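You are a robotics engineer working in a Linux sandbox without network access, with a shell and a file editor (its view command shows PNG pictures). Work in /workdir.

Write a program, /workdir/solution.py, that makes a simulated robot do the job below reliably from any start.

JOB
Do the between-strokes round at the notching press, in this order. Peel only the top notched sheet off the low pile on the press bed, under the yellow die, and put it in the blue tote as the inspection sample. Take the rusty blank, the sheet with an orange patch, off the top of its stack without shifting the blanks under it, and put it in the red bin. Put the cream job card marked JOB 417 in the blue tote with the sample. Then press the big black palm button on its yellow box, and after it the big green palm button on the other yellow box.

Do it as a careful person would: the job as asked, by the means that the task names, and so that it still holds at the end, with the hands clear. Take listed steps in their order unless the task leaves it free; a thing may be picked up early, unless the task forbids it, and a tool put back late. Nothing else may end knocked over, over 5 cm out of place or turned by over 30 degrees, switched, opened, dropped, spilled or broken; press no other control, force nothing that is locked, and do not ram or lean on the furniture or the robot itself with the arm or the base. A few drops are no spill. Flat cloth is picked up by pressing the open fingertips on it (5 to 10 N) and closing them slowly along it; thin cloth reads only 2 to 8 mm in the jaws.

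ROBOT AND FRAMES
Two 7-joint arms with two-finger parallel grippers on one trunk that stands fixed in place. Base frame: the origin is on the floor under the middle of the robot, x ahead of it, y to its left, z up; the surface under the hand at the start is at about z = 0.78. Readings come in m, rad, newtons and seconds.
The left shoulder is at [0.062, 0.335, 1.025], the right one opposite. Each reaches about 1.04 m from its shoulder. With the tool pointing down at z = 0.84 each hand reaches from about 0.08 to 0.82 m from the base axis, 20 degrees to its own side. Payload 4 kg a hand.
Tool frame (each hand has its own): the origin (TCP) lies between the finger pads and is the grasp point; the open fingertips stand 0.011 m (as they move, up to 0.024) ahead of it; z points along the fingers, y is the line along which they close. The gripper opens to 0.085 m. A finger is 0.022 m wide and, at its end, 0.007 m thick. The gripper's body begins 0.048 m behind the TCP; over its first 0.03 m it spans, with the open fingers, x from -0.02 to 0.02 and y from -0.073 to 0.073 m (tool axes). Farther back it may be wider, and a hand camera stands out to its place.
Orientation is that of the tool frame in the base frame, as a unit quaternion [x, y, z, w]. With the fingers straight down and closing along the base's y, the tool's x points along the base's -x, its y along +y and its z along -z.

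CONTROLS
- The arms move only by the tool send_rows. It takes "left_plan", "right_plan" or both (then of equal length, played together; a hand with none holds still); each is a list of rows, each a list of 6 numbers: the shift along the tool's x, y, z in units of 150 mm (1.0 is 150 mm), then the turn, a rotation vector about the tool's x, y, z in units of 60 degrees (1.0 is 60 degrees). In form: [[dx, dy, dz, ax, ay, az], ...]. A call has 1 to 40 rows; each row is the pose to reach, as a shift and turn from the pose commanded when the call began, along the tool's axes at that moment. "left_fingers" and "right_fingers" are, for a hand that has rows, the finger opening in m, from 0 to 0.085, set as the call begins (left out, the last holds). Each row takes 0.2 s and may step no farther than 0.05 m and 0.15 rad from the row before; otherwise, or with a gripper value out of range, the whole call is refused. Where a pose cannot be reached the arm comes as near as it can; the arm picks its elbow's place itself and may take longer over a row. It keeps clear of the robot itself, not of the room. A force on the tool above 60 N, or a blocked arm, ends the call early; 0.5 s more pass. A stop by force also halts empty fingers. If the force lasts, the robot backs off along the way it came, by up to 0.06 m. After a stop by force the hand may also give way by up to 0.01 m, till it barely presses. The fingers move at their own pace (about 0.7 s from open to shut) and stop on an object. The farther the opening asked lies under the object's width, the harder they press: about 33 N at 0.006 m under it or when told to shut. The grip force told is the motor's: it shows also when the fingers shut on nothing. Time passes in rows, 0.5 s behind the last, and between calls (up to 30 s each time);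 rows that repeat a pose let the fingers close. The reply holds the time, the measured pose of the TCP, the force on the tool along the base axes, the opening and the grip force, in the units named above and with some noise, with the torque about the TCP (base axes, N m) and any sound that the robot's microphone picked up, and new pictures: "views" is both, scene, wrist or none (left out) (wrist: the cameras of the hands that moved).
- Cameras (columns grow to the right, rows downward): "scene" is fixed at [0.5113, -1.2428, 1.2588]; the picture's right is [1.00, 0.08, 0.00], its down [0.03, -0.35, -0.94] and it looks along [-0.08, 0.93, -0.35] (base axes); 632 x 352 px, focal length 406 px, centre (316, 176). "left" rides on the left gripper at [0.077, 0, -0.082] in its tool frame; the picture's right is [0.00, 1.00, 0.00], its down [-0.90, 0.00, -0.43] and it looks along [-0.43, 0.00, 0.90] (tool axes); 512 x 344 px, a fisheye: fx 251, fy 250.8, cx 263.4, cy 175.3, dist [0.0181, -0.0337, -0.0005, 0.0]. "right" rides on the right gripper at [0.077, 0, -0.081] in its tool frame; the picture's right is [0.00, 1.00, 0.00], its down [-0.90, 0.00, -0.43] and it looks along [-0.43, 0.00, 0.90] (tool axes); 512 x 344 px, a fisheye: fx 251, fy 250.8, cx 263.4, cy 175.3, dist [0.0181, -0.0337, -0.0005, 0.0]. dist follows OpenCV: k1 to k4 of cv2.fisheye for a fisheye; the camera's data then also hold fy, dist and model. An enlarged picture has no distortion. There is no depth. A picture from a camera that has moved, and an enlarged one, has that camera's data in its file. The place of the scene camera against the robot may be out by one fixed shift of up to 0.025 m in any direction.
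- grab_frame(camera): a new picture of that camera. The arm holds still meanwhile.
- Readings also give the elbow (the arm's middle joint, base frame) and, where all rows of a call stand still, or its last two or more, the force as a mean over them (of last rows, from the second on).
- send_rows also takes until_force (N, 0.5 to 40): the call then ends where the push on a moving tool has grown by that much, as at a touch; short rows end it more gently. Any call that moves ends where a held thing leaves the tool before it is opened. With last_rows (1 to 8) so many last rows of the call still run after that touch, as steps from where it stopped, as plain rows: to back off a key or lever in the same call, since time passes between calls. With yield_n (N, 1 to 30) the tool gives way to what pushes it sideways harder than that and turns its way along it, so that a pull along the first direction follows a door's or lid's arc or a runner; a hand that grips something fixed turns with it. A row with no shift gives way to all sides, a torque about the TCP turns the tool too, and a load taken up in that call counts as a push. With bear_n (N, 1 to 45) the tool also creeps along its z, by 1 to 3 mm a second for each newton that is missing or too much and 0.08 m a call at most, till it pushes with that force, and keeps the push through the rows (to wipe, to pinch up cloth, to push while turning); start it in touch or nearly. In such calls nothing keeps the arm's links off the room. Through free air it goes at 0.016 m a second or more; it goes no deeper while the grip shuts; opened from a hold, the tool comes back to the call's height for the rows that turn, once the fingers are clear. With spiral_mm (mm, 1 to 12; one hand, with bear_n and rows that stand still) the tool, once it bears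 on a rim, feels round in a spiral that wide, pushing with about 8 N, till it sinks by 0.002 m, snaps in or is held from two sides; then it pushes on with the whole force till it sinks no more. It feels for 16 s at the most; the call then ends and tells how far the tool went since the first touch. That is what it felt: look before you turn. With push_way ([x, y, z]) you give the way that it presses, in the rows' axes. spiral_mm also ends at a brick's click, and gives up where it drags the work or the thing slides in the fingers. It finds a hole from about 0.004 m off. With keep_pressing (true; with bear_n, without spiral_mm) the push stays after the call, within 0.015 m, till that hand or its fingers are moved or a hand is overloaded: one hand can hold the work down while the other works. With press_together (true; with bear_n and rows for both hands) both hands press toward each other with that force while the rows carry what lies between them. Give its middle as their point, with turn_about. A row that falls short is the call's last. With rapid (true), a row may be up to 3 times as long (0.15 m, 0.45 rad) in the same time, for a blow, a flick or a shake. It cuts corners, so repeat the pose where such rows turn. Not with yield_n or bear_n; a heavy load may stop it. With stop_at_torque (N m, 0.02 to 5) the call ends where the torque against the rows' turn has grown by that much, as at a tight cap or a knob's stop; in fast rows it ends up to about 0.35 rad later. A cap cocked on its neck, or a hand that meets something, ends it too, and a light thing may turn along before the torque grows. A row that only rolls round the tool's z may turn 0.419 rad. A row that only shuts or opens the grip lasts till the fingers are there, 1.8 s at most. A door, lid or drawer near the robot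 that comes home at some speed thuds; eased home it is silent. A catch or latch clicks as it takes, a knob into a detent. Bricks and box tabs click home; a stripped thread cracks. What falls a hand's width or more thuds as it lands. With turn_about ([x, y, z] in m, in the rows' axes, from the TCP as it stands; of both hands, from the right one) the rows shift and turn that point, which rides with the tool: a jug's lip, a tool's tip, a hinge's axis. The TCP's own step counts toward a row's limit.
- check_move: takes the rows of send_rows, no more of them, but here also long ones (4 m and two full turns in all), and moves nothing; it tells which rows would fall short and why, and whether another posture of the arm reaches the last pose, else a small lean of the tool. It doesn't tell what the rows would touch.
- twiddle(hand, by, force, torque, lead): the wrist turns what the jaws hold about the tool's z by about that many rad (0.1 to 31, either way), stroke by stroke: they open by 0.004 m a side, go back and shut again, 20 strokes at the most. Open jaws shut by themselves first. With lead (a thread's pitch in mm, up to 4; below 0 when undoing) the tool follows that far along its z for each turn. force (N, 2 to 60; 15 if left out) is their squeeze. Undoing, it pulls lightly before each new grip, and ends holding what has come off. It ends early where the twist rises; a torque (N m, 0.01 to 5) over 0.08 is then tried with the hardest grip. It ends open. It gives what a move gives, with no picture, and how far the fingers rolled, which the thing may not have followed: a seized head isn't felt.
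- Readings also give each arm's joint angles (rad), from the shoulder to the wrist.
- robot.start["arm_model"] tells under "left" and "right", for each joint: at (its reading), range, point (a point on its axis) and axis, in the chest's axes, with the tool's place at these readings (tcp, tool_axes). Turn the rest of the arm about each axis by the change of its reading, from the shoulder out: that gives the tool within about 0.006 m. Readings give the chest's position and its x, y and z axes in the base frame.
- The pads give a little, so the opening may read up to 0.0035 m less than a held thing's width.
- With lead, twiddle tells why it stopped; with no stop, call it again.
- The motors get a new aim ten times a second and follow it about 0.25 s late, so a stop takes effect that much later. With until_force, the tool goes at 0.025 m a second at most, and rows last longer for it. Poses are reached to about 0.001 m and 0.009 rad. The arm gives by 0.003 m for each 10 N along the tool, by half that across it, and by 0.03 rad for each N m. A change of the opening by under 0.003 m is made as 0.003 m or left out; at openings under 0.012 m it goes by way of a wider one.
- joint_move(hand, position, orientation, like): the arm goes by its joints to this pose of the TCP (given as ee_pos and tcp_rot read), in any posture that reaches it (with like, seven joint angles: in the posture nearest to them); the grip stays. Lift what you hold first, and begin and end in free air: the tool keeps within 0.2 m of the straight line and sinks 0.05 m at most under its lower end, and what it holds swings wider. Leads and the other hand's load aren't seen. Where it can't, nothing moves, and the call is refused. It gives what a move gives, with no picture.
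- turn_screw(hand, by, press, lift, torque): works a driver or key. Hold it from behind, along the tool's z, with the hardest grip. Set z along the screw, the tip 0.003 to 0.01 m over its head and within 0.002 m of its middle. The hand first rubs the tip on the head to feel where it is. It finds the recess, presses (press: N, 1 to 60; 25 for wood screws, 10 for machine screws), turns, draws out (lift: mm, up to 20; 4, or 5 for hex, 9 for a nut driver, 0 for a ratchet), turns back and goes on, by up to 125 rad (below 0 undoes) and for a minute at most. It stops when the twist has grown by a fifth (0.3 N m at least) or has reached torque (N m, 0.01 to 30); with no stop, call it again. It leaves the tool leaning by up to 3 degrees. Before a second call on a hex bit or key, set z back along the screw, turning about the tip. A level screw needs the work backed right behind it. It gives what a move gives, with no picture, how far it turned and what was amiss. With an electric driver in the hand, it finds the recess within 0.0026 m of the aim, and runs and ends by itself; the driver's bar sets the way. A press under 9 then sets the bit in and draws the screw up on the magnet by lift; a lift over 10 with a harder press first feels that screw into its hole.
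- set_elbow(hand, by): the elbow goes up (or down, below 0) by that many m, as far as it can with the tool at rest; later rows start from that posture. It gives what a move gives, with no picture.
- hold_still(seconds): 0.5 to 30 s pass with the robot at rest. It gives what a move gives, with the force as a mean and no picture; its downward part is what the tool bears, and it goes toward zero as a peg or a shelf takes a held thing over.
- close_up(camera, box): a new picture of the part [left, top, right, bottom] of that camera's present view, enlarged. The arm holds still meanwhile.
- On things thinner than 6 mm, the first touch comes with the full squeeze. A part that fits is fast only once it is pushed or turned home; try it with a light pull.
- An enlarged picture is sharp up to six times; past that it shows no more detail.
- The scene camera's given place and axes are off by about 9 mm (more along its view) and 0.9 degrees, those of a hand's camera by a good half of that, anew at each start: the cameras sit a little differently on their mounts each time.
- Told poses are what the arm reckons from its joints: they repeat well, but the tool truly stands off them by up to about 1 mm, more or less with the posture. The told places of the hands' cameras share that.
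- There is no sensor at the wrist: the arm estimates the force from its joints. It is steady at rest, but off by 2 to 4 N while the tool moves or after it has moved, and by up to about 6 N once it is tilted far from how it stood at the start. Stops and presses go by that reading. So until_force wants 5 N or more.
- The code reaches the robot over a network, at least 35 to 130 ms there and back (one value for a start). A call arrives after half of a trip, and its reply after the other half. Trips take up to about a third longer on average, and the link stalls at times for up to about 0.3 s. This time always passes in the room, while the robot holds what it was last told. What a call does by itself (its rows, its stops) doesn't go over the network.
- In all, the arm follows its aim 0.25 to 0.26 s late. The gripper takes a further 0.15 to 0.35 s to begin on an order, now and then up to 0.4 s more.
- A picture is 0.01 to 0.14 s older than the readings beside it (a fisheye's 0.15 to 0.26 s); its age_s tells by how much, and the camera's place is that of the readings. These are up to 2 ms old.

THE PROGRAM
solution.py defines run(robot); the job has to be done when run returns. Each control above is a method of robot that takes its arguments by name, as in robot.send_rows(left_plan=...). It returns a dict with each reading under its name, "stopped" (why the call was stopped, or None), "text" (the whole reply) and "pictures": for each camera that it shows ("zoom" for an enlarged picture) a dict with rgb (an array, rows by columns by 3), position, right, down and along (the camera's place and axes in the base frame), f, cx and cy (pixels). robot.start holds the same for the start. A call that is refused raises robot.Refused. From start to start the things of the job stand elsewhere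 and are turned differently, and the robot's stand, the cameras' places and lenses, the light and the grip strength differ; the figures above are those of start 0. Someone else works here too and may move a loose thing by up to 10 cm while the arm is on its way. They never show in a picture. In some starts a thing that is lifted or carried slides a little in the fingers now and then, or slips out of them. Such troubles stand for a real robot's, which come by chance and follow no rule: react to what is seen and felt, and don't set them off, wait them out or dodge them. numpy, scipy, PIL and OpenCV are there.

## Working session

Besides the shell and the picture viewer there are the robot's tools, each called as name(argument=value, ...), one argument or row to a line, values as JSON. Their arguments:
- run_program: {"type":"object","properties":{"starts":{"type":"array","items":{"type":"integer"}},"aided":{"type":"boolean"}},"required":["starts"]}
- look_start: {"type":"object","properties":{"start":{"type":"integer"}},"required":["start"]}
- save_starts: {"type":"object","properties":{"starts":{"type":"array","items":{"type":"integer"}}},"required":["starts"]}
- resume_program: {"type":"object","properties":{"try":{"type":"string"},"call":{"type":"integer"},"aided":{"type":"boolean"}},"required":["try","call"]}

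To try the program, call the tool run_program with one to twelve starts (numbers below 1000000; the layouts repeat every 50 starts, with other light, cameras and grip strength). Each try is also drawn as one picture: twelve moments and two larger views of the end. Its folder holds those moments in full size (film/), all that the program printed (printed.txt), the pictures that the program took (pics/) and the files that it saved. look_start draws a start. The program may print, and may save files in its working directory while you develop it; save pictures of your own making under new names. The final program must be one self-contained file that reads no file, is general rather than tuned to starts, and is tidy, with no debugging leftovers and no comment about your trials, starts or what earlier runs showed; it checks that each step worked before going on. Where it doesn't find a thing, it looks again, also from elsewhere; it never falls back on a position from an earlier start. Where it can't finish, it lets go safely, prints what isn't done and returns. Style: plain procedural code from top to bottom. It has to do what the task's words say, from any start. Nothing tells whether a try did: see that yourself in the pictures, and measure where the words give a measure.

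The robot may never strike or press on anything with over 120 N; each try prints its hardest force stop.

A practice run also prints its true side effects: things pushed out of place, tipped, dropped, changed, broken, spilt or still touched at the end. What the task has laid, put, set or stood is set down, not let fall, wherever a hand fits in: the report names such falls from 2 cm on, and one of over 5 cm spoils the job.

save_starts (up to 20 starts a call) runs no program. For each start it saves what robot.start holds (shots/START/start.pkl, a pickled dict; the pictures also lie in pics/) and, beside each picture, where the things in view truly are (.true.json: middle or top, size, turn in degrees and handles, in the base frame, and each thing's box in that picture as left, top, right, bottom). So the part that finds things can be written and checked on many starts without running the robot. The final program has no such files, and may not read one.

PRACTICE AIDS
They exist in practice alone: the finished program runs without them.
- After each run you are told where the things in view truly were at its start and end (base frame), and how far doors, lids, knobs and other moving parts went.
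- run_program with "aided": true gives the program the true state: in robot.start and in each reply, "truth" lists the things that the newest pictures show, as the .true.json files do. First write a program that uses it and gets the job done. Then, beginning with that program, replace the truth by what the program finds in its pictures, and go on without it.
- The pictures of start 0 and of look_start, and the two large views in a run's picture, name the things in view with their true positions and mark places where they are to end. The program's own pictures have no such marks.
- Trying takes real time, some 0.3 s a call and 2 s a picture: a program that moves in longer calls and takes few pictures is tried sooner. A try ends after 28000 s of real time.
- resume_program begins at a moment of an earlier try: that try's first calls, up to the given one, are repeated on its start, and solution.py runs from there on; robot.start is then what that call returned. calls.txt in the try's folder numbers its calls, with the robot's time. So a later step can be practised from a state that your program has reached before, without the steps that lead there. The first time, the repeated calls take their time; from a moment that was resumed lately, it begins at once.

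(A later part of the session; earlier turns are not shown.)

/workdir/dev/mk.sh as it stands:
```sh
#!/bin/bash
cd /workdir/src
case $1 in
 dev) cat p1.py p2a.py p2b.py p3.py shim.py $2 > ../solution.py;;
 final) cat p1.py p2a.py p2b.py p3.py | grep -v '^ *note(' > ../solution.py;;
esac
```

View /tmp/ends068.png

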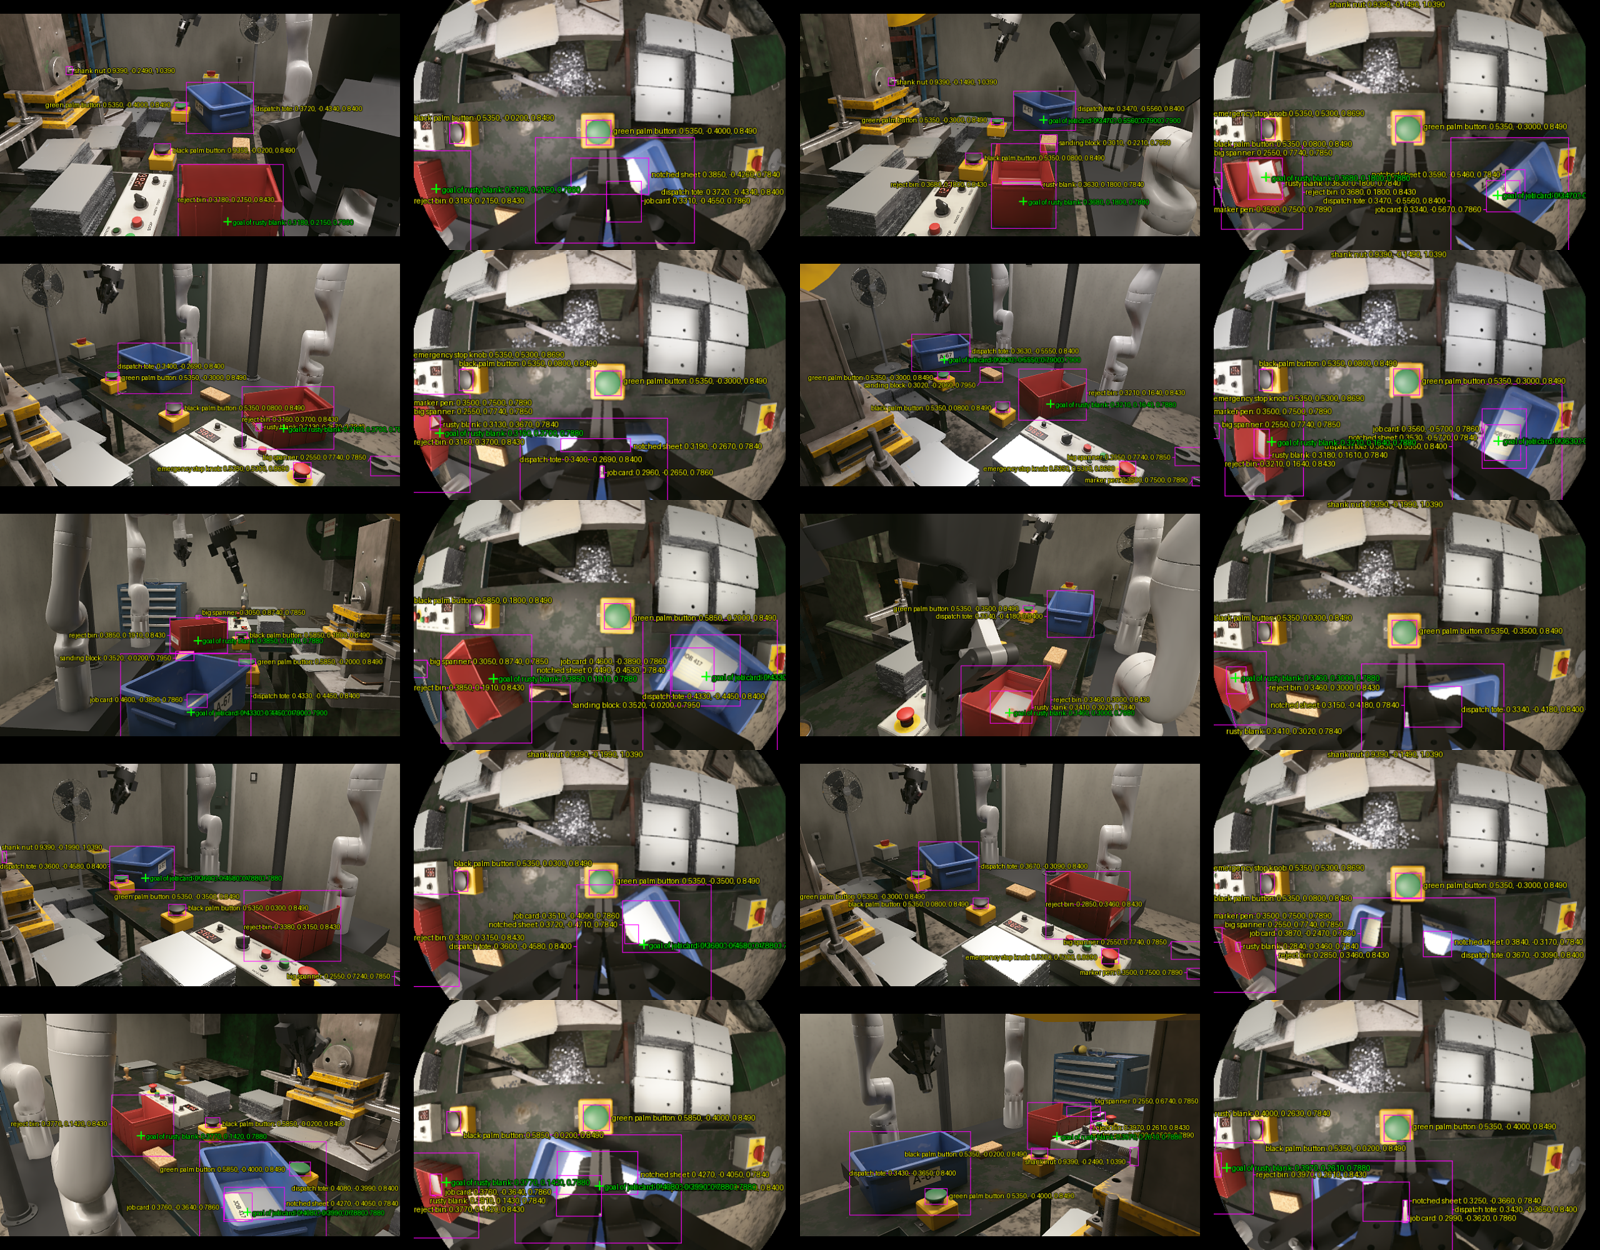

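run_program(
  starts=[1041,1042,1043,1044,1045,1046,1047,1048,1049,1050],
)

```text
start 1041: the program ran to its end; ended at 172 s after 78 calls; force stops 0; side effects: none; picture: runs/069_start1041/film.png
truly, at the start (base frame, m): notched sheet middle [0.819, -0.103, 0.787], turned -77.0 degrees; dispatch tote middle [0.461, -0.138, 0.84], turned 180.0 degrees; rusty blank middle [0.702, 0.334, 0.88], turned -90.0 degrees; reject bin middle [0.353, 0.472, 0.842], turned 90.0 degrees; job card middle [0.3, 0.054, 0.811], turned -90.0 degrees; black palm button middle [0.535, 0.08, 0.849], slid to -0.0 (shut 0.0, open 0.006); green palm button middle [0.535, -0.3, 0.849], slid to -0.0 (shut 0.0, open 0.006); mains isolator middle [0.43, -0.78, 0.863], turned to 90.0 degrees (shut 0.0, open 90.0); counter reset button middle [0.515, 0.255, 0.852], slid to -0.0 (shut 0.0, open 0.005); sanding block middle [0.3, 0.054, 0.795], turned -90.0 degrees; mode selector middle [0.53, 0.35, 0.854], turned to 0.0 degrees (shut 0.0, open 60.0)
truly, at the end (base frame, m): notched sheet middle [0.819, -0.103, 0.787], turned -77.0 degrees; dispatch tote middle [0.461, -0.138, 0.84], turned 180.0 degrees; rusty blank middle [0.702, 0.334, 0.88], turned -90.0 degrees; reject bin middle [0.353, 0.472, 0.842], turned 90.0 degrees; job card middle [0.3, 0.054, 0.811], turned -90.0 degrees; black palm button middle [0.535, 0.08, 0.849], slid to -0.0 (shut 0.0, open 0.006); green palm button middle [0.535, -0.3, 0.849], slid to -0.0 (shut 0.0, open 0.006); shank nut middle [0.939, -0.149, 1.039], turned to 0.0 degrees (shut 0.0, open 360.0); big spanner middle [0.255, 0.774, 0.785], turned -88.0 degrees; marker pen middle [0.35, 0.75, 0.789], turned -82.0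 degrees; notched sheet middle [0.807, -0.097, 0.781], turned -82.0 degrees; notched sheet middle [0.81, -0.098, 0.783], turned -81.0 degrees; notched sheet middle [0.813, -0.099, 0.784], turned -80.0 degrees; notched sheet middle [0.812, -0.096, 0.783], turned -82.0 degrees; notched sheet middle [0.815, -0.097, 0.785], turned -81.0 degrees; notched sheet middle [0.811, -0.094, 0.782], turned -84.0 degrees
truly, parts that move: black palm button slides from 0 (shut) to 6 (open) mm: -0 at the start, -0 to -0 on the way, -0 at the end; green palm button slides from 0 (shut) to 6 (open) mm: -0 at the start, -0 to -0 on the way, -0 at the end; mains isolator turns from 0 (shut) to 90 (open) degrees: 90 at the start, 90 to 90 on the way, 90 at the end; counter reset button slides from 0 (shut) to 5 (open) mm: -0 at the start, -0 to -0 on the way, -0 at the end; mode selector turns from 0 (shut) to 60 (open) degrees: 0 at the start, 0 to 0 on the way, 0 at the end; stop button slides from 0 (shut) to 5 (open) mm: -0 at the start, -0 to -0 on the way, -0 at the end; emergency stop knob slides from 0 (shut) to 8 (open) mm: 0 at the start, 0 to 0 on the way, 0 at the end; start button slides from 0 (shut) to 5 (open) mm: -0 at the start, -0 to -0 on the way, -0 at the end
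Stopped: no way was found to take the notched sheet. Not done: the notched sheet into the blue tote; the rusty blank into the red bin; the job card into the blue tote; pressing the black palm button; pressing the green palm button.

start 1042: the program ran to its end; ended at 459 s after 214 calls; force stops 0; side effects: none; picture: runs/069_start1042/film.png
truly, at the start (base frame, m): notched sheet middle [0.819, -0.153, 0.787], turned -77.0 degrees; dispatch tote middle [0.338, -0.63, 0.84], turned 164.0 degrees; rusty blank middle [0.702, 0.284, 0.88], turned -90.0 degrees; reject bin middle [0.46, -0.102, 0.842], turned 84.0 degrees; job card middle [0.3, -0.27, 0.811], turned -90.0 degrees; black palm button middle [0.535, 0.03, 0.849], slid to -0.0 (shut 0.0, open 0.006); green palm button middle [0.535, -0.35, 0.849], slid to -0.0 (shut 0.0, open 0.006); counter reset button middle [0.515, 0.205, 0.852], slid to -0.0 (shut 0.0, open 0.005); sanding block middle [0.3, -0.27, 0.795], turned -90.0 degrees; mode selector middle [0.53, 0.3, 0.854], turned to 0.0 degrees (shut 0.0, open 60.0)
truly, at the end (base frame, m): notched sheet middle [0.346, -0.612, 0.784], turned -15.0 degrees; dispatch tote middle [0.338, -0.63, 0.84], turned 164.0 degrees; rusty blank middle [0.458, -0.108, 0.784], turned 174.0 degrees; reject bin middle [0.46, -0.103, 0.843], turned 84.0 degrees; job card middle [0.401, -0.644, 0.786], turned 164.0 degrees; black palm button middle [0.535, 0.03, 0.849], slid to -0.0 (shut 0.0, open 0.006); green palm button middle [0.535, -0.35, 0.849], slid to -0.0 (shut 0.0, open 0.006); big spanner middle [0.255, 0.724, 0.785], turned -88.0 degrees; sanding block middle [0.301, -0.275, 0.795], turned -89.0 degrees; shank nut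 middle [0.939, -0.199, 1.039], turned to 0.0 degrees (shut 0.0, open 360.0)
truly, parts that move: black palm button slides from 0 (shut) to 6 (open) mm: -0 at the start, -0 to 6 on the way, -0 at the end; green palm button slides from 0 (shut) to 6 (open) mm: -0 at the start, -0 to 6 on the way, -0 at the end; counter reset button slides from 0 (shut) to 5 (open) mm: -0 at the start, -0 to -0 on the way, -0 at the end; mode selector turns from 0 (shut) to 60 (open) degrees: 0 at the start, 0 to 0 on the way, 0 at the end; stop button slides from 0 (shut) to 5 (open) mm: -0 at the start, -0 to -0 on the way, -0 at the end; start button slides from 0 (shut) to 5 (open) mm: -0 at the start, -0 to -0 on the way, -0 at the end; emergency stop knob slides from 0 (shut) to 8 (open) mm: 0 at the start, 0 to 0 on the way, 0 at the end; mains isolator turns from 0 (shut) to 90 (open) degrees: 90 at the start, 90 to 90 on the way, 90 at the end
The round is done.

start 1043: the program ran to its end; ended at 441 s after 217 calls; force stops 0; side effects: none; picture: runs/069_start1043/film.png
truly, at the start (base frame, m): notched sheet middle [0.819, -0.203, 0.787], turned -77.0 degrees; dispatch tote middle [0.351, -0.622, 0.84], turned -104.0 degrees; rusty blank middle [0.702, 0.234, 0.88], turned -90.0 degrees; reject bin middle [0.307, 0.22, 0.842], turned -34.0 degrees; job card middle [0.331, -0.14, 0.811], turned -90.0 degrees; black palm button middle [0.535, -0.02, 0.849], slid to -0.0 (shut 0.0, open 0.006); green palm button middle [0.535, -0.4, 0.849], slid to -0.0 (shut 0.0, open 0.006); counter reset button middle [0.515, 0.155, 0.852], slid to -0.0 (shut 0.0, open 0.005); mode selector middle [0.53, 0.25, 0.854], turned to 0.0 degrees (shut 0.0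, open 60.0); stop button middle [0.52, 0.315, 0.852], slid to -0.0 (shut 0.0, open 0.005); steel blank middle [0.702, 0.234, 0.879], turned -91.0 degrees; steel blank middle [0.701, 0.235, 0.875], turned -92.0 degrees; steel blank middle [0.702, 0.235, 0.876], turned -91.0 degrees; strapped blank bundle middle [0.703, 0.236, 0.859], turned -92.0 degrees; start button middle [0.52, 0.365, 0.852], slid to -0.0 (shut 0.0, open 0.005); sanding block middle [0.331, -0.14, 0.795], turned -90.0 degrees
truly, at the end (base frame, m): notched sheet middle [0.372, -0.624, 0.784], turned -104.0 degrees; dispatch tote middle [0.351, -0.622, 0.84], turned -104.0 degrees; rusty blank middle [0.306, 0.224, 0.784], turned -124.0 degrees; reject bin middle [0.307, 0.22, 0.843], turned -34.0 degrees; job card middle [0.361, -0.623, 0.786], turned 167.0 degrees; black palm button middle [0.535, -0.02, 0.849], slid to -0.0 (shut 0.0, open 0.006); green palm button middle [0.535, -0.4, 0.849], slid to -0.0 (shut 0.0, open 0.006); big spanner middle [0.255, 0.674, 0.785], turned -88.0 degrees; marker pen middle [0.35, 0.65, 0.789], turned -82.0 degrees; shank nut middle [0.939, -0.249, 1.039], turned to 0.0 degrees (shut 0.0, open 360.0)
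truly, parts that move: black palm button slides from 0 (shut) to 6 (open) mm: -0 at the start, -0 to 6 on the way, -0 at the end; green palm button slides from 0 (shut) to 6 (open) mm: -0 at the start, -0 to 6 on the way, -0 at the end; counter reset button slides from 0 (shut) to 5 (open) mm: -0 at the start, -0 to -0 on the way, -0 at the end; mode selector turns from 0 (shut) to 60 (open) degrees: 0 at the start, 0 to 0 on the way, 0 at the end; stop button slides from 0 (shut) to 5 (open) mm: -0 at the start, -0 to -0 on the way, -0 at the end; start button slides from 0 (shut) to 5 (open) mm: -0 at the start, -0 to -0 on the way, -0 at the end; emergency stop knob slides from 0 (shut) to 8 (open) mm: 0 at the start, 0 to 0 on the way, 0 at the end; mains isolator turns from 0 (shut) to 90 (open) degrees: 90 at the start, 90 to 90 on the way, 90 at the end
The round is done.

start 1044: the program ran to its end; ended at 447 s after 219 calls; force stops 0; side effects: none; picture: runs/069_start1044/film.png
truly, at the start (base frame, m): notched sheet middle [0.819, -0.203, 0.787], turned -77.0 degrees; dispatch tote middle [0.308, -0.244, 0.84], turned 94.0 degrees; rusty blank middle [0.702, 0.234, 0.88], turned -90.0 degrees; reject bin middle [0.341, 0.235, 0.842], turned 161.0 degrees; job card middle [0.3, 0.023, 0.811], turned -90.0 degrees; black palm button middle [0.535, -0.02, 0.849], slid to -0.0 (shut 0.0, open 0.006); green palm button middle [0.535, -0.4, 0.849], slid to -0.0 (shut 0.0, open 0.006); counter reset button middle [0.515, 0.155, 0.852], slid to -0.0 (shut 0.0, open 0.005); mode selector middle [0.53, 0.25, 0.854], turned to 0.0 degrees (shut 0.0, open 60.0); sanding block middle [0.3, 0.023, 0.795], turned -90.0 degrees; stop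 button middle [0.52, 0.315, 0.852], slid to -0.0 (shut 0.0, open 0.005); mains isolator middle [0.43, -0.88, 0.863], turned to 90.0 degrees (shut 0.0, open 90.0); start button middle [0.52, 0.365, 0.852], slid to -0.0 (shut 0.0, open 0.005)
truly, at the end (base frame, m): notched sheet middle [0.291, -0.248, 0.784], turned 93.0 degrees; dispatch tote middle [0.308, -0.244, 0.84], turned 94.0 degrees; rusty blank middle [0.339, 0.235, 0.784], turned -109.0 degrees; reject bin middle [0.342, 0.234, 0.843], turned 161.0 degrees; job card middle [0.263, -0.248, 0.786], turned -86.0 degrees; black palm button middle [0.535, -0.02, 0.849], slid to -0.0 (shut 0.0, open 0.006); green palm button middle [0.535, -0.4, 0.849], slid to -0.0 (shut 0.0, open 0.006); big spanner middle [0.255, 0.674, 0.785], turned -88.0 degrees; marker pen middle [0.35, 0.65, 0.789], turned -82.0 degrees; shank nut middle [0.939, -0.249, 1.039], turned to 0.0 degrees (shut 0.0, open 360.0)
truly, parts that move: black palm button slides from 0 (shut) to 6 (open) mm: -0 at the start, -0 to 6 on the way, -0 at the end; green palm button slides from 0 (shut) to 6 (open) mm: -0 at the start, -0 to 6 on the way, -0 at the end; counter reset button slides from 0 (shut) to 5 (open) mm: -0 at the start, -0 to -0 on the way, -0 at the end; mode selector turns from 0 (shut) to 60 (open) degrees: 0 at the start, 0 to 0 on the way, 0 at the end; stop button slides from 0 (shut) to 5 (open) mm: -0 at the start, -0 to -0 on the way, -0 at the end; mains isolator turns from 0 (shut) to 90 (open) degrees: 90 at the start, 90 to 90 on the way, 90 at the end; start button slides from 0 (shut) to 5 (open) mm: -0 at the start, -0 to -0 on the way, -0 at the end; emergency stop knob slides from 0 (shut) to 8 (open) mm: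 0 at the start, 0 to 0 on the way, 0 at the end
The round is done.

start 1045: the program ran to its end; ended at 436 s after 202 calls; force stops 0; side effects: none; picture: runs/069_start1045/film.png
truly, at the start (base frame, m): notched sheet middle [0.819, -0.203, 0.787], turned -77.0 degrees; dispatch tote middle [0.343, -0.675, 0.84], turned -118.0 degrees; rusty blank middle [0.702, 0.234, 0.88], turned -90.0 degrees; reject bin middle [0.326, 0.027, 0.843], turned -1.0 degrees; job card middle [0.3, -0.324, 0.811], turned -90.0 degrees; black palm button middle [0.535, -0.02, 0.849], slid to -0.0 (shut 0.0, open 0.006); green palm button middle [0.535, -0.4, 0.849], slid to -0.0 (shut 0.0, open 0.006); counter reset button middle [0.515, 0.155, 0.852], slid to -0.0 (shut 0.0, open 0.005); mode selector middle [0.53, 0.25, 0.854], turned to 0.0 degrees (shut 0.0, open 60.0); sanding block middle [0.3, -0.324, 0.795], turned -90.0 degrees; stop button middle [0.52, 0.315, 0.852], slid to -0.0 (shut 0.0, open 0.005); steel blank middle [0.702, 0.234, 0.879], turned -91.0 degrees; steel blank middle [0.702, 0.234, 0.879], turned -91.0 degrees; steel blank middle [0.702, 0.234, 0.878], turned -91.0 degrees; steel blank middle [0.703, 0.234, 0.877], turned -91.0 degrees; steel blank middle [0.701, 0.235, 0.875], turned -92.0 degrees
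truly, at the end (base frame, m): notched sheet middle [0.36, -0.681, 0.784], turned -118.0 degrees; dispatch tote middle [0.343, -0.675, 0.84], turned -118.0 degrees; rusty blank middle [0.33, 0.027, 0.784], turned -91.0 degrees; reject bin middle [0.326, 0.027, 0.843], turned -1.0 degrees; job card middle [0.316, -0.727, 0.786], turned -117.0 degrees; black palm button middle [0.535, -0.02, 0.849], slid to -0.0 (shut 0.0, open 0.006); green palm button middle [0.535, -0.4, 0.849], slid to -0.0 (shut 0.0, open 0.006); sanding block middle [0.301, -0.32, 0.795], turned -89.0 degrees
truly, parts that move: black palm button slides from 0 (shut) to 6 (open) mm: -0 at the start, -0 to 6 on the way, -0 at the end; green palm button slides from 0 (shut) to 6 (open) mm: -0 at the start, -0 to 6 on the way, -0 at the end; counter reset button slides from 0 (shut) to 5 (open) mm: -0 at the start, -0 to -0 on the way, -0 at the end; mode selector turns from 0 (shut) to 60 (open) degrees: 0 at the start, 0 to 0 on the way, 0 at the end; stop button slides from 0 (shut) to 5 (open) mm: -0 at the start, -0 to -0 on the way, -0 at the end; start button slides from 0 (shut) to 5 (open) mm: -0 at the start, -0 to -0 on the way, -0 at the end; emergency stop knob slides from 0 (shut) to 8 (open) mm: 0 at the start, 0 to 0 on the way, 0 at the end; mains isolator turns from 0 (shut) to 90 (open) degrees: 90 at the start, 90 to 90 on the way, 90 at the end
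The round is done.

start 1046: the program ran to its end; ended at 395 s after 184 calls; force stops 0; side effects: none; picture: runs/069_start1046/film.png
truly, at the start (base frame, m): notched sheet middle [0.819, -0.153, 0.787], turned -77.0 degrees; dispatch tote middle [0.398, -0.545, 0.84], turned -82.0 degrees; rusty blank middle [0.702, 0.284, 0.88], turned -90.0 degrees; reject bin middle [0.318, 0.004, 0.842], turned -6.0 degrees; job card middle [0.3, -0.281, 0.811], turned -90.0 degrees; black palm button middle [0.535, 0.03, 0.849], slid to -0.0 (shut 0.0, open 0.006); green palm button middle [0.535, -0.35, 0.849], slid to -0.0 (shut 0.0, open 0.006); sanding block middle [0.3, -0.281, 0.795], turned -90.0 degrees; counter reset button middle [0.515, 0.205, 0.852], slid to -0.0 (shut 0.0, open 0.005)
truly, at the end (base frame, m): notched sheet middle [0.416, -0.543, 0.784], turned -81.0 degrees; dispatch tote middle [0.398, -0.545, 0.84], turned -82.0 degrees; rusty blank middle [0.325, -0.011, 0.784], turned -96.0 degrees; reject bin middle [0.319, 0.003, 0.843], turned -6.0 degrees; job card middle [0.442, -0.536, 0.786], turned 98.0 degrees; black palm button middle [0.535, 0.03, 0.849], slid to -0.0 (shut 0.0, open 0.006); green palm button middle [0.535, -0.35, 0.849], slid to -0.0 (shut 0.0, open 0.006); big spanner middle [0.255, 0.724, 0.785], turned -88.0 degrees; marker pen middle [0.35, 0.7, 0.789], turned -82.0 degrees; sanding block middle [0.306, -0.281, 0.795], turned -89.0 degrees; shank nut middle [0.939, -0.199, 1.039], turned to 0.0 degrees (shut 0.0, open 360.0)
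truly, parts that move: black palm button slides from 0 (shut) to 6 (open) mm: -0 at the start, -0 to 6 on the way, -0 at the end; green palm button slides from 0 (shut) to 6 (open) mm: -0 at the start, -0 to 6 on the way, -0 at the end; counter reset button slides from 0 (shut) to 5 (open) mm: -0 at the start, -0 to -0 on the way, -0 at the end; mode selector turns from 0 (shut) to 60 (open) degrees: 0 at the start, 0 to 0 on the way, 0 at the end; stop button slides from 0 (shut) to 5 (open) mm: -0 at the start, -0 to -0 on the way, -0 at the end; start button slides from 0 (shut) to 5 (open) mm: -0 at the start, -0 to -0 on the way, -0 at the end; emergency stop knob slides from 0 (shut) to 8 (open) mm: 0 at the start, 0 to 0 on the way, 0 at the end; mains isolator turns from 0 (shut) to 90 (open) degrees: 90 at the start, 90 to 90 on the way, 90 at the end
The round is done.

start 1047: the program ran to its end; ended at 681 s after 295 calls; force stops 0; side effects: none; picture: runs/069_start1047/film.png
truly, at the start (base frame, m): notched sheet middle [0.819, -0.153, 0.787], turned -77.0 degrees; dispatch tote middle [0.343, -0.564, 0.84], turned 153.0 degrees; rusty blank middle [0.702, 0.284, 0.88], turned -90.0 degrees; reject bin middle [0.29, 0.22, 0.842], turned -166.0 degrees; job card middle [0.3, -0.162, 0.811], turned -90.0 degrees; black palm button middle [0.535, 0.03, 0.849], slid to -0.0 (shut 0.0, open 0.006); green palm button middle [0.535, -0.35, 0.849], slid to -0.0 (shut 0.0, open 0.006); counter reset button middle [0.515, 0.205, 0.852], slid to -0.0 (shut 0.0, open 0.005); mode selector middle [0.53, 0.3, 0.854], turned to 0.0 degrees (shut 0.0, open 60.0); sanding block middle [0.3, -0.162, 0.795], turned -90.0 degrees;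 steel blank middle [0.702, 0.284, 0.879], turned -91.0 degrees; steel blank middle [0.702, 0.284, 0.879], turned -91.0 degrees; stop button middle [0.52, 0.365, 0.852], slid to -0.0 (shut 0.0, open 0.005); steel blank middle [0.701, 0.285, 0.875], turned -92.0 degrees; strapped blank bundle middle [0.703, 0.286, 0.859], turned -92.0 degrees; strapped blank bundle middle [0.703, 0.286, 0.828], turned -92.0 degrees
truly, at the end (base frame, m): notched sheet middle [0.327, -0.577, 0.784], turned 152.0 degrees; dispatch tote middle [0.343, -0.564, 0.84], turned 153.0 degrees; rusty blank middle [0.284, 0.219, 0.784], turned -76.0 degrees; reject bin middle [0.29, 0.22, 0.843], turned -166.0 degrees; job card middle [0.387, -0.538, 0.786], turned 153.0 degrees; black palm button middle [0.535, 0.03, 0.849], slid to -0.0 (shut 0.0, open 0.006); green palm button middle [0.535, -0.35, 0.849], slid to -0.0 (shut 0.0, open 0.006); big spanner middle [0.255, 0.724, 0.785], turned -88.0 degrees; marker pen middle [0.35, 0.7, 0.789], turned -82.0 degrees; shank nut middle [0.939, -0.199, 1.039], turned to 0.0 degrees (shut 0.0, open 360.0); sanding block middle [0.303, -0.162, 0.795], turned -90.0 degrees
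truly, parts that move: black palm button slides from 0 (shut) to 6 (open) mm: -0 at the start, -0 to 6 on the way, -0 at the end; green palm button slides from 0 (shut) to 6 (open) mm: -0 at the start, -0 to 6 on the way, -0 at the end; counter reset button slides from 0 (shut) to 5 (open) mm: -0 at the start, -0 to -0 on the way, -0 at the end; mode selector turns from 0 (shut) to 60 (open) degrees: 0 at the start, 0 to 0 on the way, 0 at the end; stop button slides from 0 (shut) to 5 (open) mm: -0 at the start, -0 to -0 on the way, -0 at the end; start button slides from 0 (shut) to 5 (open) mm: -0 at the start, -0 to -0 on the way, -0 at the end; emergency stop knob slides from 0 (shut) to 8 (open) mm: 0 at the start, 0 to 0 on the way, 0 at the end; mains isolator turns from 0 (shut) to 90 (open) degrees: 90 at the start, 90 to 90 on the way, 90 at the end
The round is done.

start 1048: the program ran to its end; ended at 426 s after 194 calls; force stops 0; side effects: none; picture: runs/069_start1048/film.png
truly, at the start (base frame, m): notched sheet middle [0.819, -0.203, 0.787], turned -77.0 degrees; dispatch tote middle [0.355, -0.646, 0.84], turned 7.0 degrees; rusty blank middle [0.702, 0.234, 0.88], turned -90.0 degrees; reject bin middle [0.332, -0.002, 0.842], turned -110.0 degrees; job card middle [0.3, -0.28, 0.811], turned -90.0 degrees; black palm button middle [0.535, -0.02, 0.849], slid to -0.0 (shut 0.0, open 0.006); green palm button middle [0.535, -0.4, 0.849], slid to -0.0 (shut 0.0, open 0.006); sanding block middle [0.3, -0.28, 0.795], turned -90.0 degrees; counter reset button middle [0.515, 0.155, 0.852], slid to -0.0 (shut 0.0, open 0.005); mode selector middle [0.53, 0.25, 0.854], turned to 0.0 degrees (shut 0.0, open 60.0)
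truly, at the end (base frame, m): notched sheet middle [0.356, -0.662, 0.784], turned -171.0 degrees; dispatch tote middle [0.355, -0.646, 0.84], turned 7.0 degrees; rusty blank middle [0.335, 0.002, 0.784], turned 160.0 degrees; reject bin middle [0.332, -0.002, 0.843], turned -110.0 degrees; job card middle [0.414, -0.637, 0.786], turned -173.0 degrees; black palm button middle [0.535, -0.02, 0.849], slid to -0.0 (shut 0.0, open 0.006); green palm button middle [0.535, -0.4, 0.849], slid to -0.0 (shut 0.0, open 0.006); big spanner middle [0.255, 0.674, 0.785], turned -88.0 degrees; marker pen middle [0.35, 0.65, 0.789], turned -82.0 degrees; sanding block middle [0.301, -0.285, 0.795], turned -91.0 degrees; shank nut middle [0.939, -0.249, 1.039], turned to 0.0 degrees (shut 0.0, open 360.0)
truly, parts that move: black palm button slides from 0 (shut) to 6 (open) mm: -0 at the start, -0 to 6 on the way, -0 at the end; green palm button slides from 0 (shut) to 6 (open) mm: -0 at the start, -0 to 6 on the way, -0 at the end; counter reset button slides from 0 (shut) to 5 (open) mm: -0 at the start, -0 to -0 on the way, -0 at the end; mode selector turns from 0 (shut) to 60 (open) degrees: 0 at the start, 0 to 0 on the way, 0 at the end; stop button slides from 0 (shut) to 5 (open) mm: -0 at the start, -0 to -0 on the way, -0 at the end; start button slides from 0 (shut) to 5 (open) mm: -0 at the start, -0 to -0 on the way, -0 at the end; emergency stop knob slides from 0 (shut) to 8 (open) mm: 0 at the start, 0 to 0 on the way, 0 at the end; shank nut turns from 0 (shut) to 360 (open) degrees: 0 at the start, 0 to 0 on the way, 0 at the end
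The round is done.

start 1049: the program ran to its end; ended at 407 s after 185 calls; force stops 0; side effects: none; picture: runs/069_start1049/film.png
truly, at the start (base frame, m): notched sheet middle [0.819, -0.203, 0.787], turned -77.0 degrees; dispatch tote middle [0.423, -0.225, 0.841], turned 99.0 degrees; rusty blank middle [0.702, 0.234, 0.88], turned -90.0 degrees; reject bin middle [0.348, 0.35, 0.842], turned -99.0 degrees; job card middle [0.3, 0.033, 0.811], turned -90.0 degrees; black palm button middle [0.535, -0.02, 0.849], slid to -0.0 (shut 0.0, open 0.006); green palm button middle [0.535, -0.4, 0.849], slid to -0.0 (shut 0.0, open 0.006); counter reset button middle [0.515, 0.155, 0.852], slid to -0.0 (shut 0.0, open 0.005); mode selector middle [0.53, 0.25, 0.854], turned to 0.0 degrees (shut 0.0, open 60.0); stop button middle [0.52, 0.315, 0.852], slid to -0.0 (shut 0.0, open 0.005); start button middle [0.52, 0.365, 0.852], slid to -0.0 (shut 0.0, open 0.005); steel blank middle [0.702, 0.234, 0.879], turned -91.0 degrees; steel blank middle [0.702, 0.234, 0.879], turned -91.0 degrees; steel blank middle [0.702, 0.234, 0.878], turned -91.0 degrees; steel blank middle [0.703, 0.234, 0.877], turned -91.0 degrees; steel blank middle [0.701, 0.235, 0.875], turned -92.0 degrees
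truly, at the end (base frame, m): notched sheet middle [0.442, -0.223, 0.786], turned -82.0 degrees; dispatch tote middle [0.423, -0.225, 0.841], turned 99.0 degrees; rusty blank middle [0.347, 0.354, 0.784], turned -9.0 degrees; reject bin middle [0.348, 0.35, 0.843], turned -99.0 degrees; job card middle [0.409, -0.165, 0.787], turned -174.0 degrees; black palm button middle [0.535, -0.02, 0.849], slid to -0.0 (shut 0.0, open 0.006); green palm button middle [0.535, -0.4, 0.849], slid to -0.0 (shut 0.0, open 0.006); big spanner middle [0.255, 0.674, 0.785], turned -88.0 degrees; marker pen middle [0.35, 0.65, 0.789], turned -82.0 degrees; shank nut middle [0.939, -0.249, 1.039], turned to 0.0 degrees (shut 0.0, open 360.0)
truly, parts that move: black palm button slides from 0 (shut) to 6 (open) mm: -0 at the start, -0 to 6 on the way, -0 at the end; green palm button slides from 0 (shut) to 6 (open) mm: -0 at the start, -0 to 6 on the way, -0 at the end; counter reset button slides from 0 (shut) to 5 (open) mm: -0 at the start, -0 to -0 on the way, -0 at the end; mode selector turns from 0 (shut) to 60 (open) degrees: 0 at the start, 0 to 0 on the way, 0 at the end; stop button slides from 0 (shut) to 5 (open) mm: -0 at the start, -0 to -0 on the way, -0 at the end; start button slides from 0 (shut) to 5 (open) mm: -0 at the start, -0 to -0 on the way, -0 at the end; emergency stop knob slides from 0 (shut) to 8 (open) mm: 0 at the start, 0 to 0 on the way, 0 at the end; mains isolator turns from 0 (shut) to 90 (open) degrees: 90 at the start, 90 to 90 on the way, 90 at the end
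The round is done.

start 1050: the program ran to its end; ended at 404 s after 182 calls; force stops 0; side effects: none; picture: runs/069_start1050/film.png
truly, at the start (base frame, m): notched sheet middle [0.869, -0.153, 0.787], turned -77.0 degrees; dispatch tote middle [0.415, -0.668, 0.84], turned 27.0 degrees; rusty blank middle [0.752, 0.284, 0.88], turned -90.0 degrees; reject bin middle [0.361, -0.059, 0.842], turned 71.0 degrees; job card middle [0.35, -0.267, 0.811], turned -90.0 degrees; black palm button middle [0.585, 0.03, 0.849], slid to -0.0 (shut 0.0, open 0.006); green palm button middle [0.585, -0.35, 0.849], slid to -0.0 (shut 0.0, open 0.006); counter reset button middle [0.565, 0.205, 0.852], slid to -0.0 (shut 0.0, open 0.005); sanding block middle [0.35, -0.267, 0.795], turned -90.0 degrees; mode selector middle [0.58, 0.3, 0.854], turned to 0.0 degrees (shut 0.0, open 60.0)
truly, at the end (base frame, m): notched sheet middle [0.425, -0.682, 0.784], turned -153.0 degrees; dispatch tote middle [0.415, -0.668, 0.84], turned 27.0 degrees; rusty blank middle [0.361, -0.062, 0.784], turned 160.0 degrees; reject bin middle [0.361, -0.059, 0.843], turned 71.0 degrees; job card middle [0.469, -0.641, 0.786], turned -154.0 degrees; black palm button middle [0.585, 0.03, 0.849], slid to -0.0 (shut 0.0, open 0.006); green palm button middle [0.585, -0.35, 0.849], slid to -0.0 (shut 0.0, open 0.006); sanding block middle [0.351, -0.273, 0.795], turned -89.0 degrees; big spanner middle [0.305, 0.724, 0.785], turned -88.0 degrees; marker pen middle [0.4, 0.7, 0.789], turned -82.0 degrees
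truly, parts that move: black palm button slides from 0 (shut) to 6 (open) mm: -0 at the start, -0 to 6 on the way, -0 at the end; green palm button slides from 0 (shut) to 6 (open) mm: -0 at the start, -0 to 6 on the way, -0 at the end; counter reset button slides from 0 (shut) to 5 (open) mm: -0 at the start, -0 to -0 on the way, -0 at the end; mode selector turns from 0 (shut) to 60 (open) degrees: 0 at the start, 0 to 0 on the way, 0 at the end; stop button slides from 0 (shut) to 5 (open) mm: -0 at the start, -0 to -0 on the way, -0 at the end; start button slides from 0 (shut) to 5 (open) mm: -0 at the start, -0 to -0 on the way, -0 at the end; emergency stop knob slides from 0 (shut) to 8 (open) mm: 0 at the start, 0 to 0 on the way, 0 at the end; mains isolator turns from 0 (shut) to 90 (open) degrees: 90 at the start, 90 to 90 on the way, 90 at the end
The round is done.
```

```bash
cd /workdir; dev/mk.sh dev
```

```text
(no output)
```

run_program(
  starts=[1041,1047],
  aided=true,
)

```text
start 1041: the program ran to its end; ended at 168 s after 78 calls; force stops 0; side effects: none; picture: runs/070_start1041/film.png
truly, at the start (base frame, m): notched sheet middle [0.819, -0.103, 0.787], turned -77.0 degrees; dispatch tote middle [0.461, -0.138, 0.84], turned 180.0 degrees; rusty blank middle [0.702, 0.334, 0.88], turned -90.0 degrees; reject bin middle [0.353, 0.472, 0.842], turned 90.0 degrees; job card middle [0.3, 0.054, 0.811], turned -90.0 degrees; black palm button middle [0.535, 0.08, 0.849], slid to -0.0 (shut 0.0, open 0.006); green palm button middle [0.535, -0.3, 0.849], slid to -0.0 (shut 0.0, open 0.006); mains isolator middle [0.43, -0.78, 0.863], turned to 90.0 degrees (shut 0.0, open 90.0); counter reset button middle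 [0.515, 0.255, 0.852], slid to -0.0 (shut 0.0, open 0.005); sanding block middle [0.3, 0.054, 0.795], turned -90.0 degrees; mode selector middle [0.53, 0.35, 0.854], turned to 0.0 degrees (shut 0.0, open 60.0)
truly, at the end (base frame, m): notched sheet middle [0.819, -0.103, 0.787], turned -77.0 degrees; dispatch tote middle [0.461, -0.138, 0.84], turned 180.0 degrees; rusty blank middle [0.702, 0.334, 0.88], turned -90.0 degrees; reject bin middle [0.353, 0.472, 0.842], turned 90.0 degrees; job card middle [0.3, 0.054, 0.811], turned -90.0 degrees; black palm button middle [0.535, 0.08, 0.849], slid to -0.0 (shut 0.0, open 0.006); green palm button middle [0.535, -0.3, 0.849], slid to -0.0 (shut 0.0, open 0.006); shank nut middle [0.939, -0.149, 1.039], turned to 0.0 degrees (shut 0.0, open 360.0); big spanner middle [0.255, 0.774, 0.785], turned -88.0 degrees; marker pen middle [0.35, 0.75, 0.789], turned -82.0 degrees; notched sheet middle [0.807, -0.097, 0.781], turned -82.0 degrees; notched sheet middle [0.81, -0.098, 0.783], turned -81.0 degrees; notched sheet middle [0.813, -0.099, 0.784], turned -80.0 degrees; notched sheet middle [0.812, -0.096, 0.783], turned -82.0 degrees; notched sheet middle [0.815, -0.097, 0.785], turned -81.0 degrees; notched sheet middle [0.811, -0.094, 0.782], turned -84.0 degrees
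truly, parts that move: black palm button slides from 0 (shut) to 6 (open) mm: -0 at the start, -0 to -0 on the way, -0 at the end; green palm button slides from 0 (shut) to 6 (open) mm: -0 at the start, -0 to -0 on the way, -0 at the end; mains isolator turns from 0 (shut) to 90 (open) degrees: 90 at the start, 90 to 90 on the way, 90 at the end; counter reset button slides from 0 (shut) to 5 (open) mm: -0 at the start, -0 to -0 on the way, -0 at the end; mode selector turns from 0 (shut) to 60 (open) degrees: 0 at the start, 0 to 0 on the way, 0 at the end; stop button slides from 0 (shut) to 5 (open) mm: -0 at the start, -0 to -0 on the way, -0 at the end; emergency stop knob slides from 0 (shut) to 8 (open) mm: 0 at the start, 0 to 0 on the way, 0 at the end; start button slides from 0 (shut) to 5 (open) mm: -0 at the start, -0 to -0 on the way, -0 at the end
Stopped: no way was found to take the notched sheet. Not done: the notched sheet into the blue tote; the rusty blank into the red bin; the job card into the blue tote; pressing the black palm button; pressing the green palm button.

start 1047: the program ran to its end; ended at 416 s after 162 calls; force stops 0; side effects: none; picture: runs/070_start1047/film.png
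truly, at the start (base frame, m): notched sheet middle [0.819, -0.153, 0.787], turned -77.0 degrees; dispatch tote middle [0.343, -0.564, 0.84], turned 153.0 degrees; rusty blank middle [0.702, 0.284, 0.88], turned -90.0 degrees; reject bin middle [0.29, 0.22, 0.842], turned -166.0 degrees; job card middle [0.3, -0.162, 0.811], turned -90.0 degrees; black palm button middle [0.535, 0.03, 0.849], slid to -0.0 (shut 0.0, open 0.006); green palm button middle [0.535, -0.35, 0.849], slid to -0.0 (shut 0.0, open 0.006); counter reset button middle [0.515, 0.205, 0.852], slid to -0.0 (shut 0.0, open 0.005); mode selector middle [0.53, 0.3, 0.854], turned to 0.0 degrees (shut 0.0, open 60.0); sanding block middle [0.3, -0.162, 0.795], turned -90.0 degrees; steel blank middle [0.702, 0.284, 0.879], turned -91.0 degrees; steel blank middle [0.702, 0.284, 0.879], turned -91.0 degrees; stop button middle [0.52, 0.365, 0.852], slid to -0.0 (shut 0.0, open 0.005); steel blank middle [0.701, 0.285, 0.875], turned -92.0 degrees; strapped blank bundle middle [0.703, 0.286, 0.859], turned -92.0 degrees; strapped blank bundle middle [0.703, 0.286, 0.828], turned -92.0 degrees
truly, at the end (base frame, m): notched sheet middle [0.577, -0.145, 0.78], turned -64.0 degrees; dispatch tote middle [0.343, -0.564, 0.84], turned 153.0 degrees; rusty blank middle [0.702, 0.284, 0.88], turned -90.0 degrees; reject bin middle [0.29, 0.22, 0.842], turned -166.0 degrees; job card middle [0.3, -0.162, 0.811], turned -90.0 degrees; black palm button middle [0.535, 0.03, 0.849], slid to -0.0 (shut 0.0, open 0.006); green palm button middle [0.535, -0.35, 0.849], slid to -0.0 (shut 0.0, open 0.006); big spanner middle [0.255, 0.724, 0.785], turned -88.0 degrees; marker pen middle [0.35, 0.7, 0.789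], turned -82.0 degrees; sanding block middle [0.3, -0.162, 0.795], turned -90.0 degrees; shank nut middle [0.939, -0.199, 1.039], turned to 0.0 degrees (shut 0.0, open 360.0)
truly, parts that move: black palm button slides from 0 (shut) to 6 (open) mm: -0 at the start, -0 to -0 on the way, -0 at the end; green palm button slides from 0 (shut) to 6 (open) mm: -0 at the start, -0 to -0 on the way, -0 at the end; counter reset button slides from 0 (shut) to 5 (open) mm: -0 at the start, -0 to -0 on the way, -0 at the end; mode selector turns from 0 (shut) to 60 (open) degrees: 0 at the start, 0 to 0 on the way, 0 at the end; stop button slides from 0 (shut) to 5 (open) mm: -0 at the start, -0 to -0 on the way, -0 at the end; start button slides from 0 (shut) to 5 (open) mm: -0 at the start, -0 to -0 on the way, -0 at the end; emergency stop knob slides from 0 (shut) to 8 (open) mm: 0 at the start, 0 to 0 on the way, 0 at the end; mains isolator turns from 0 (shut) to 90 (open) degrees: 90 at the start, 90 to 90 on the way, 90 at the end
Stopped: the fallen notched sheet would not slide. Not done: the notched sheet into the blue tote; the rusty blank into the red bin; the job card into the blue tote; pressing the black palm button; pressing the green palm button.
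```

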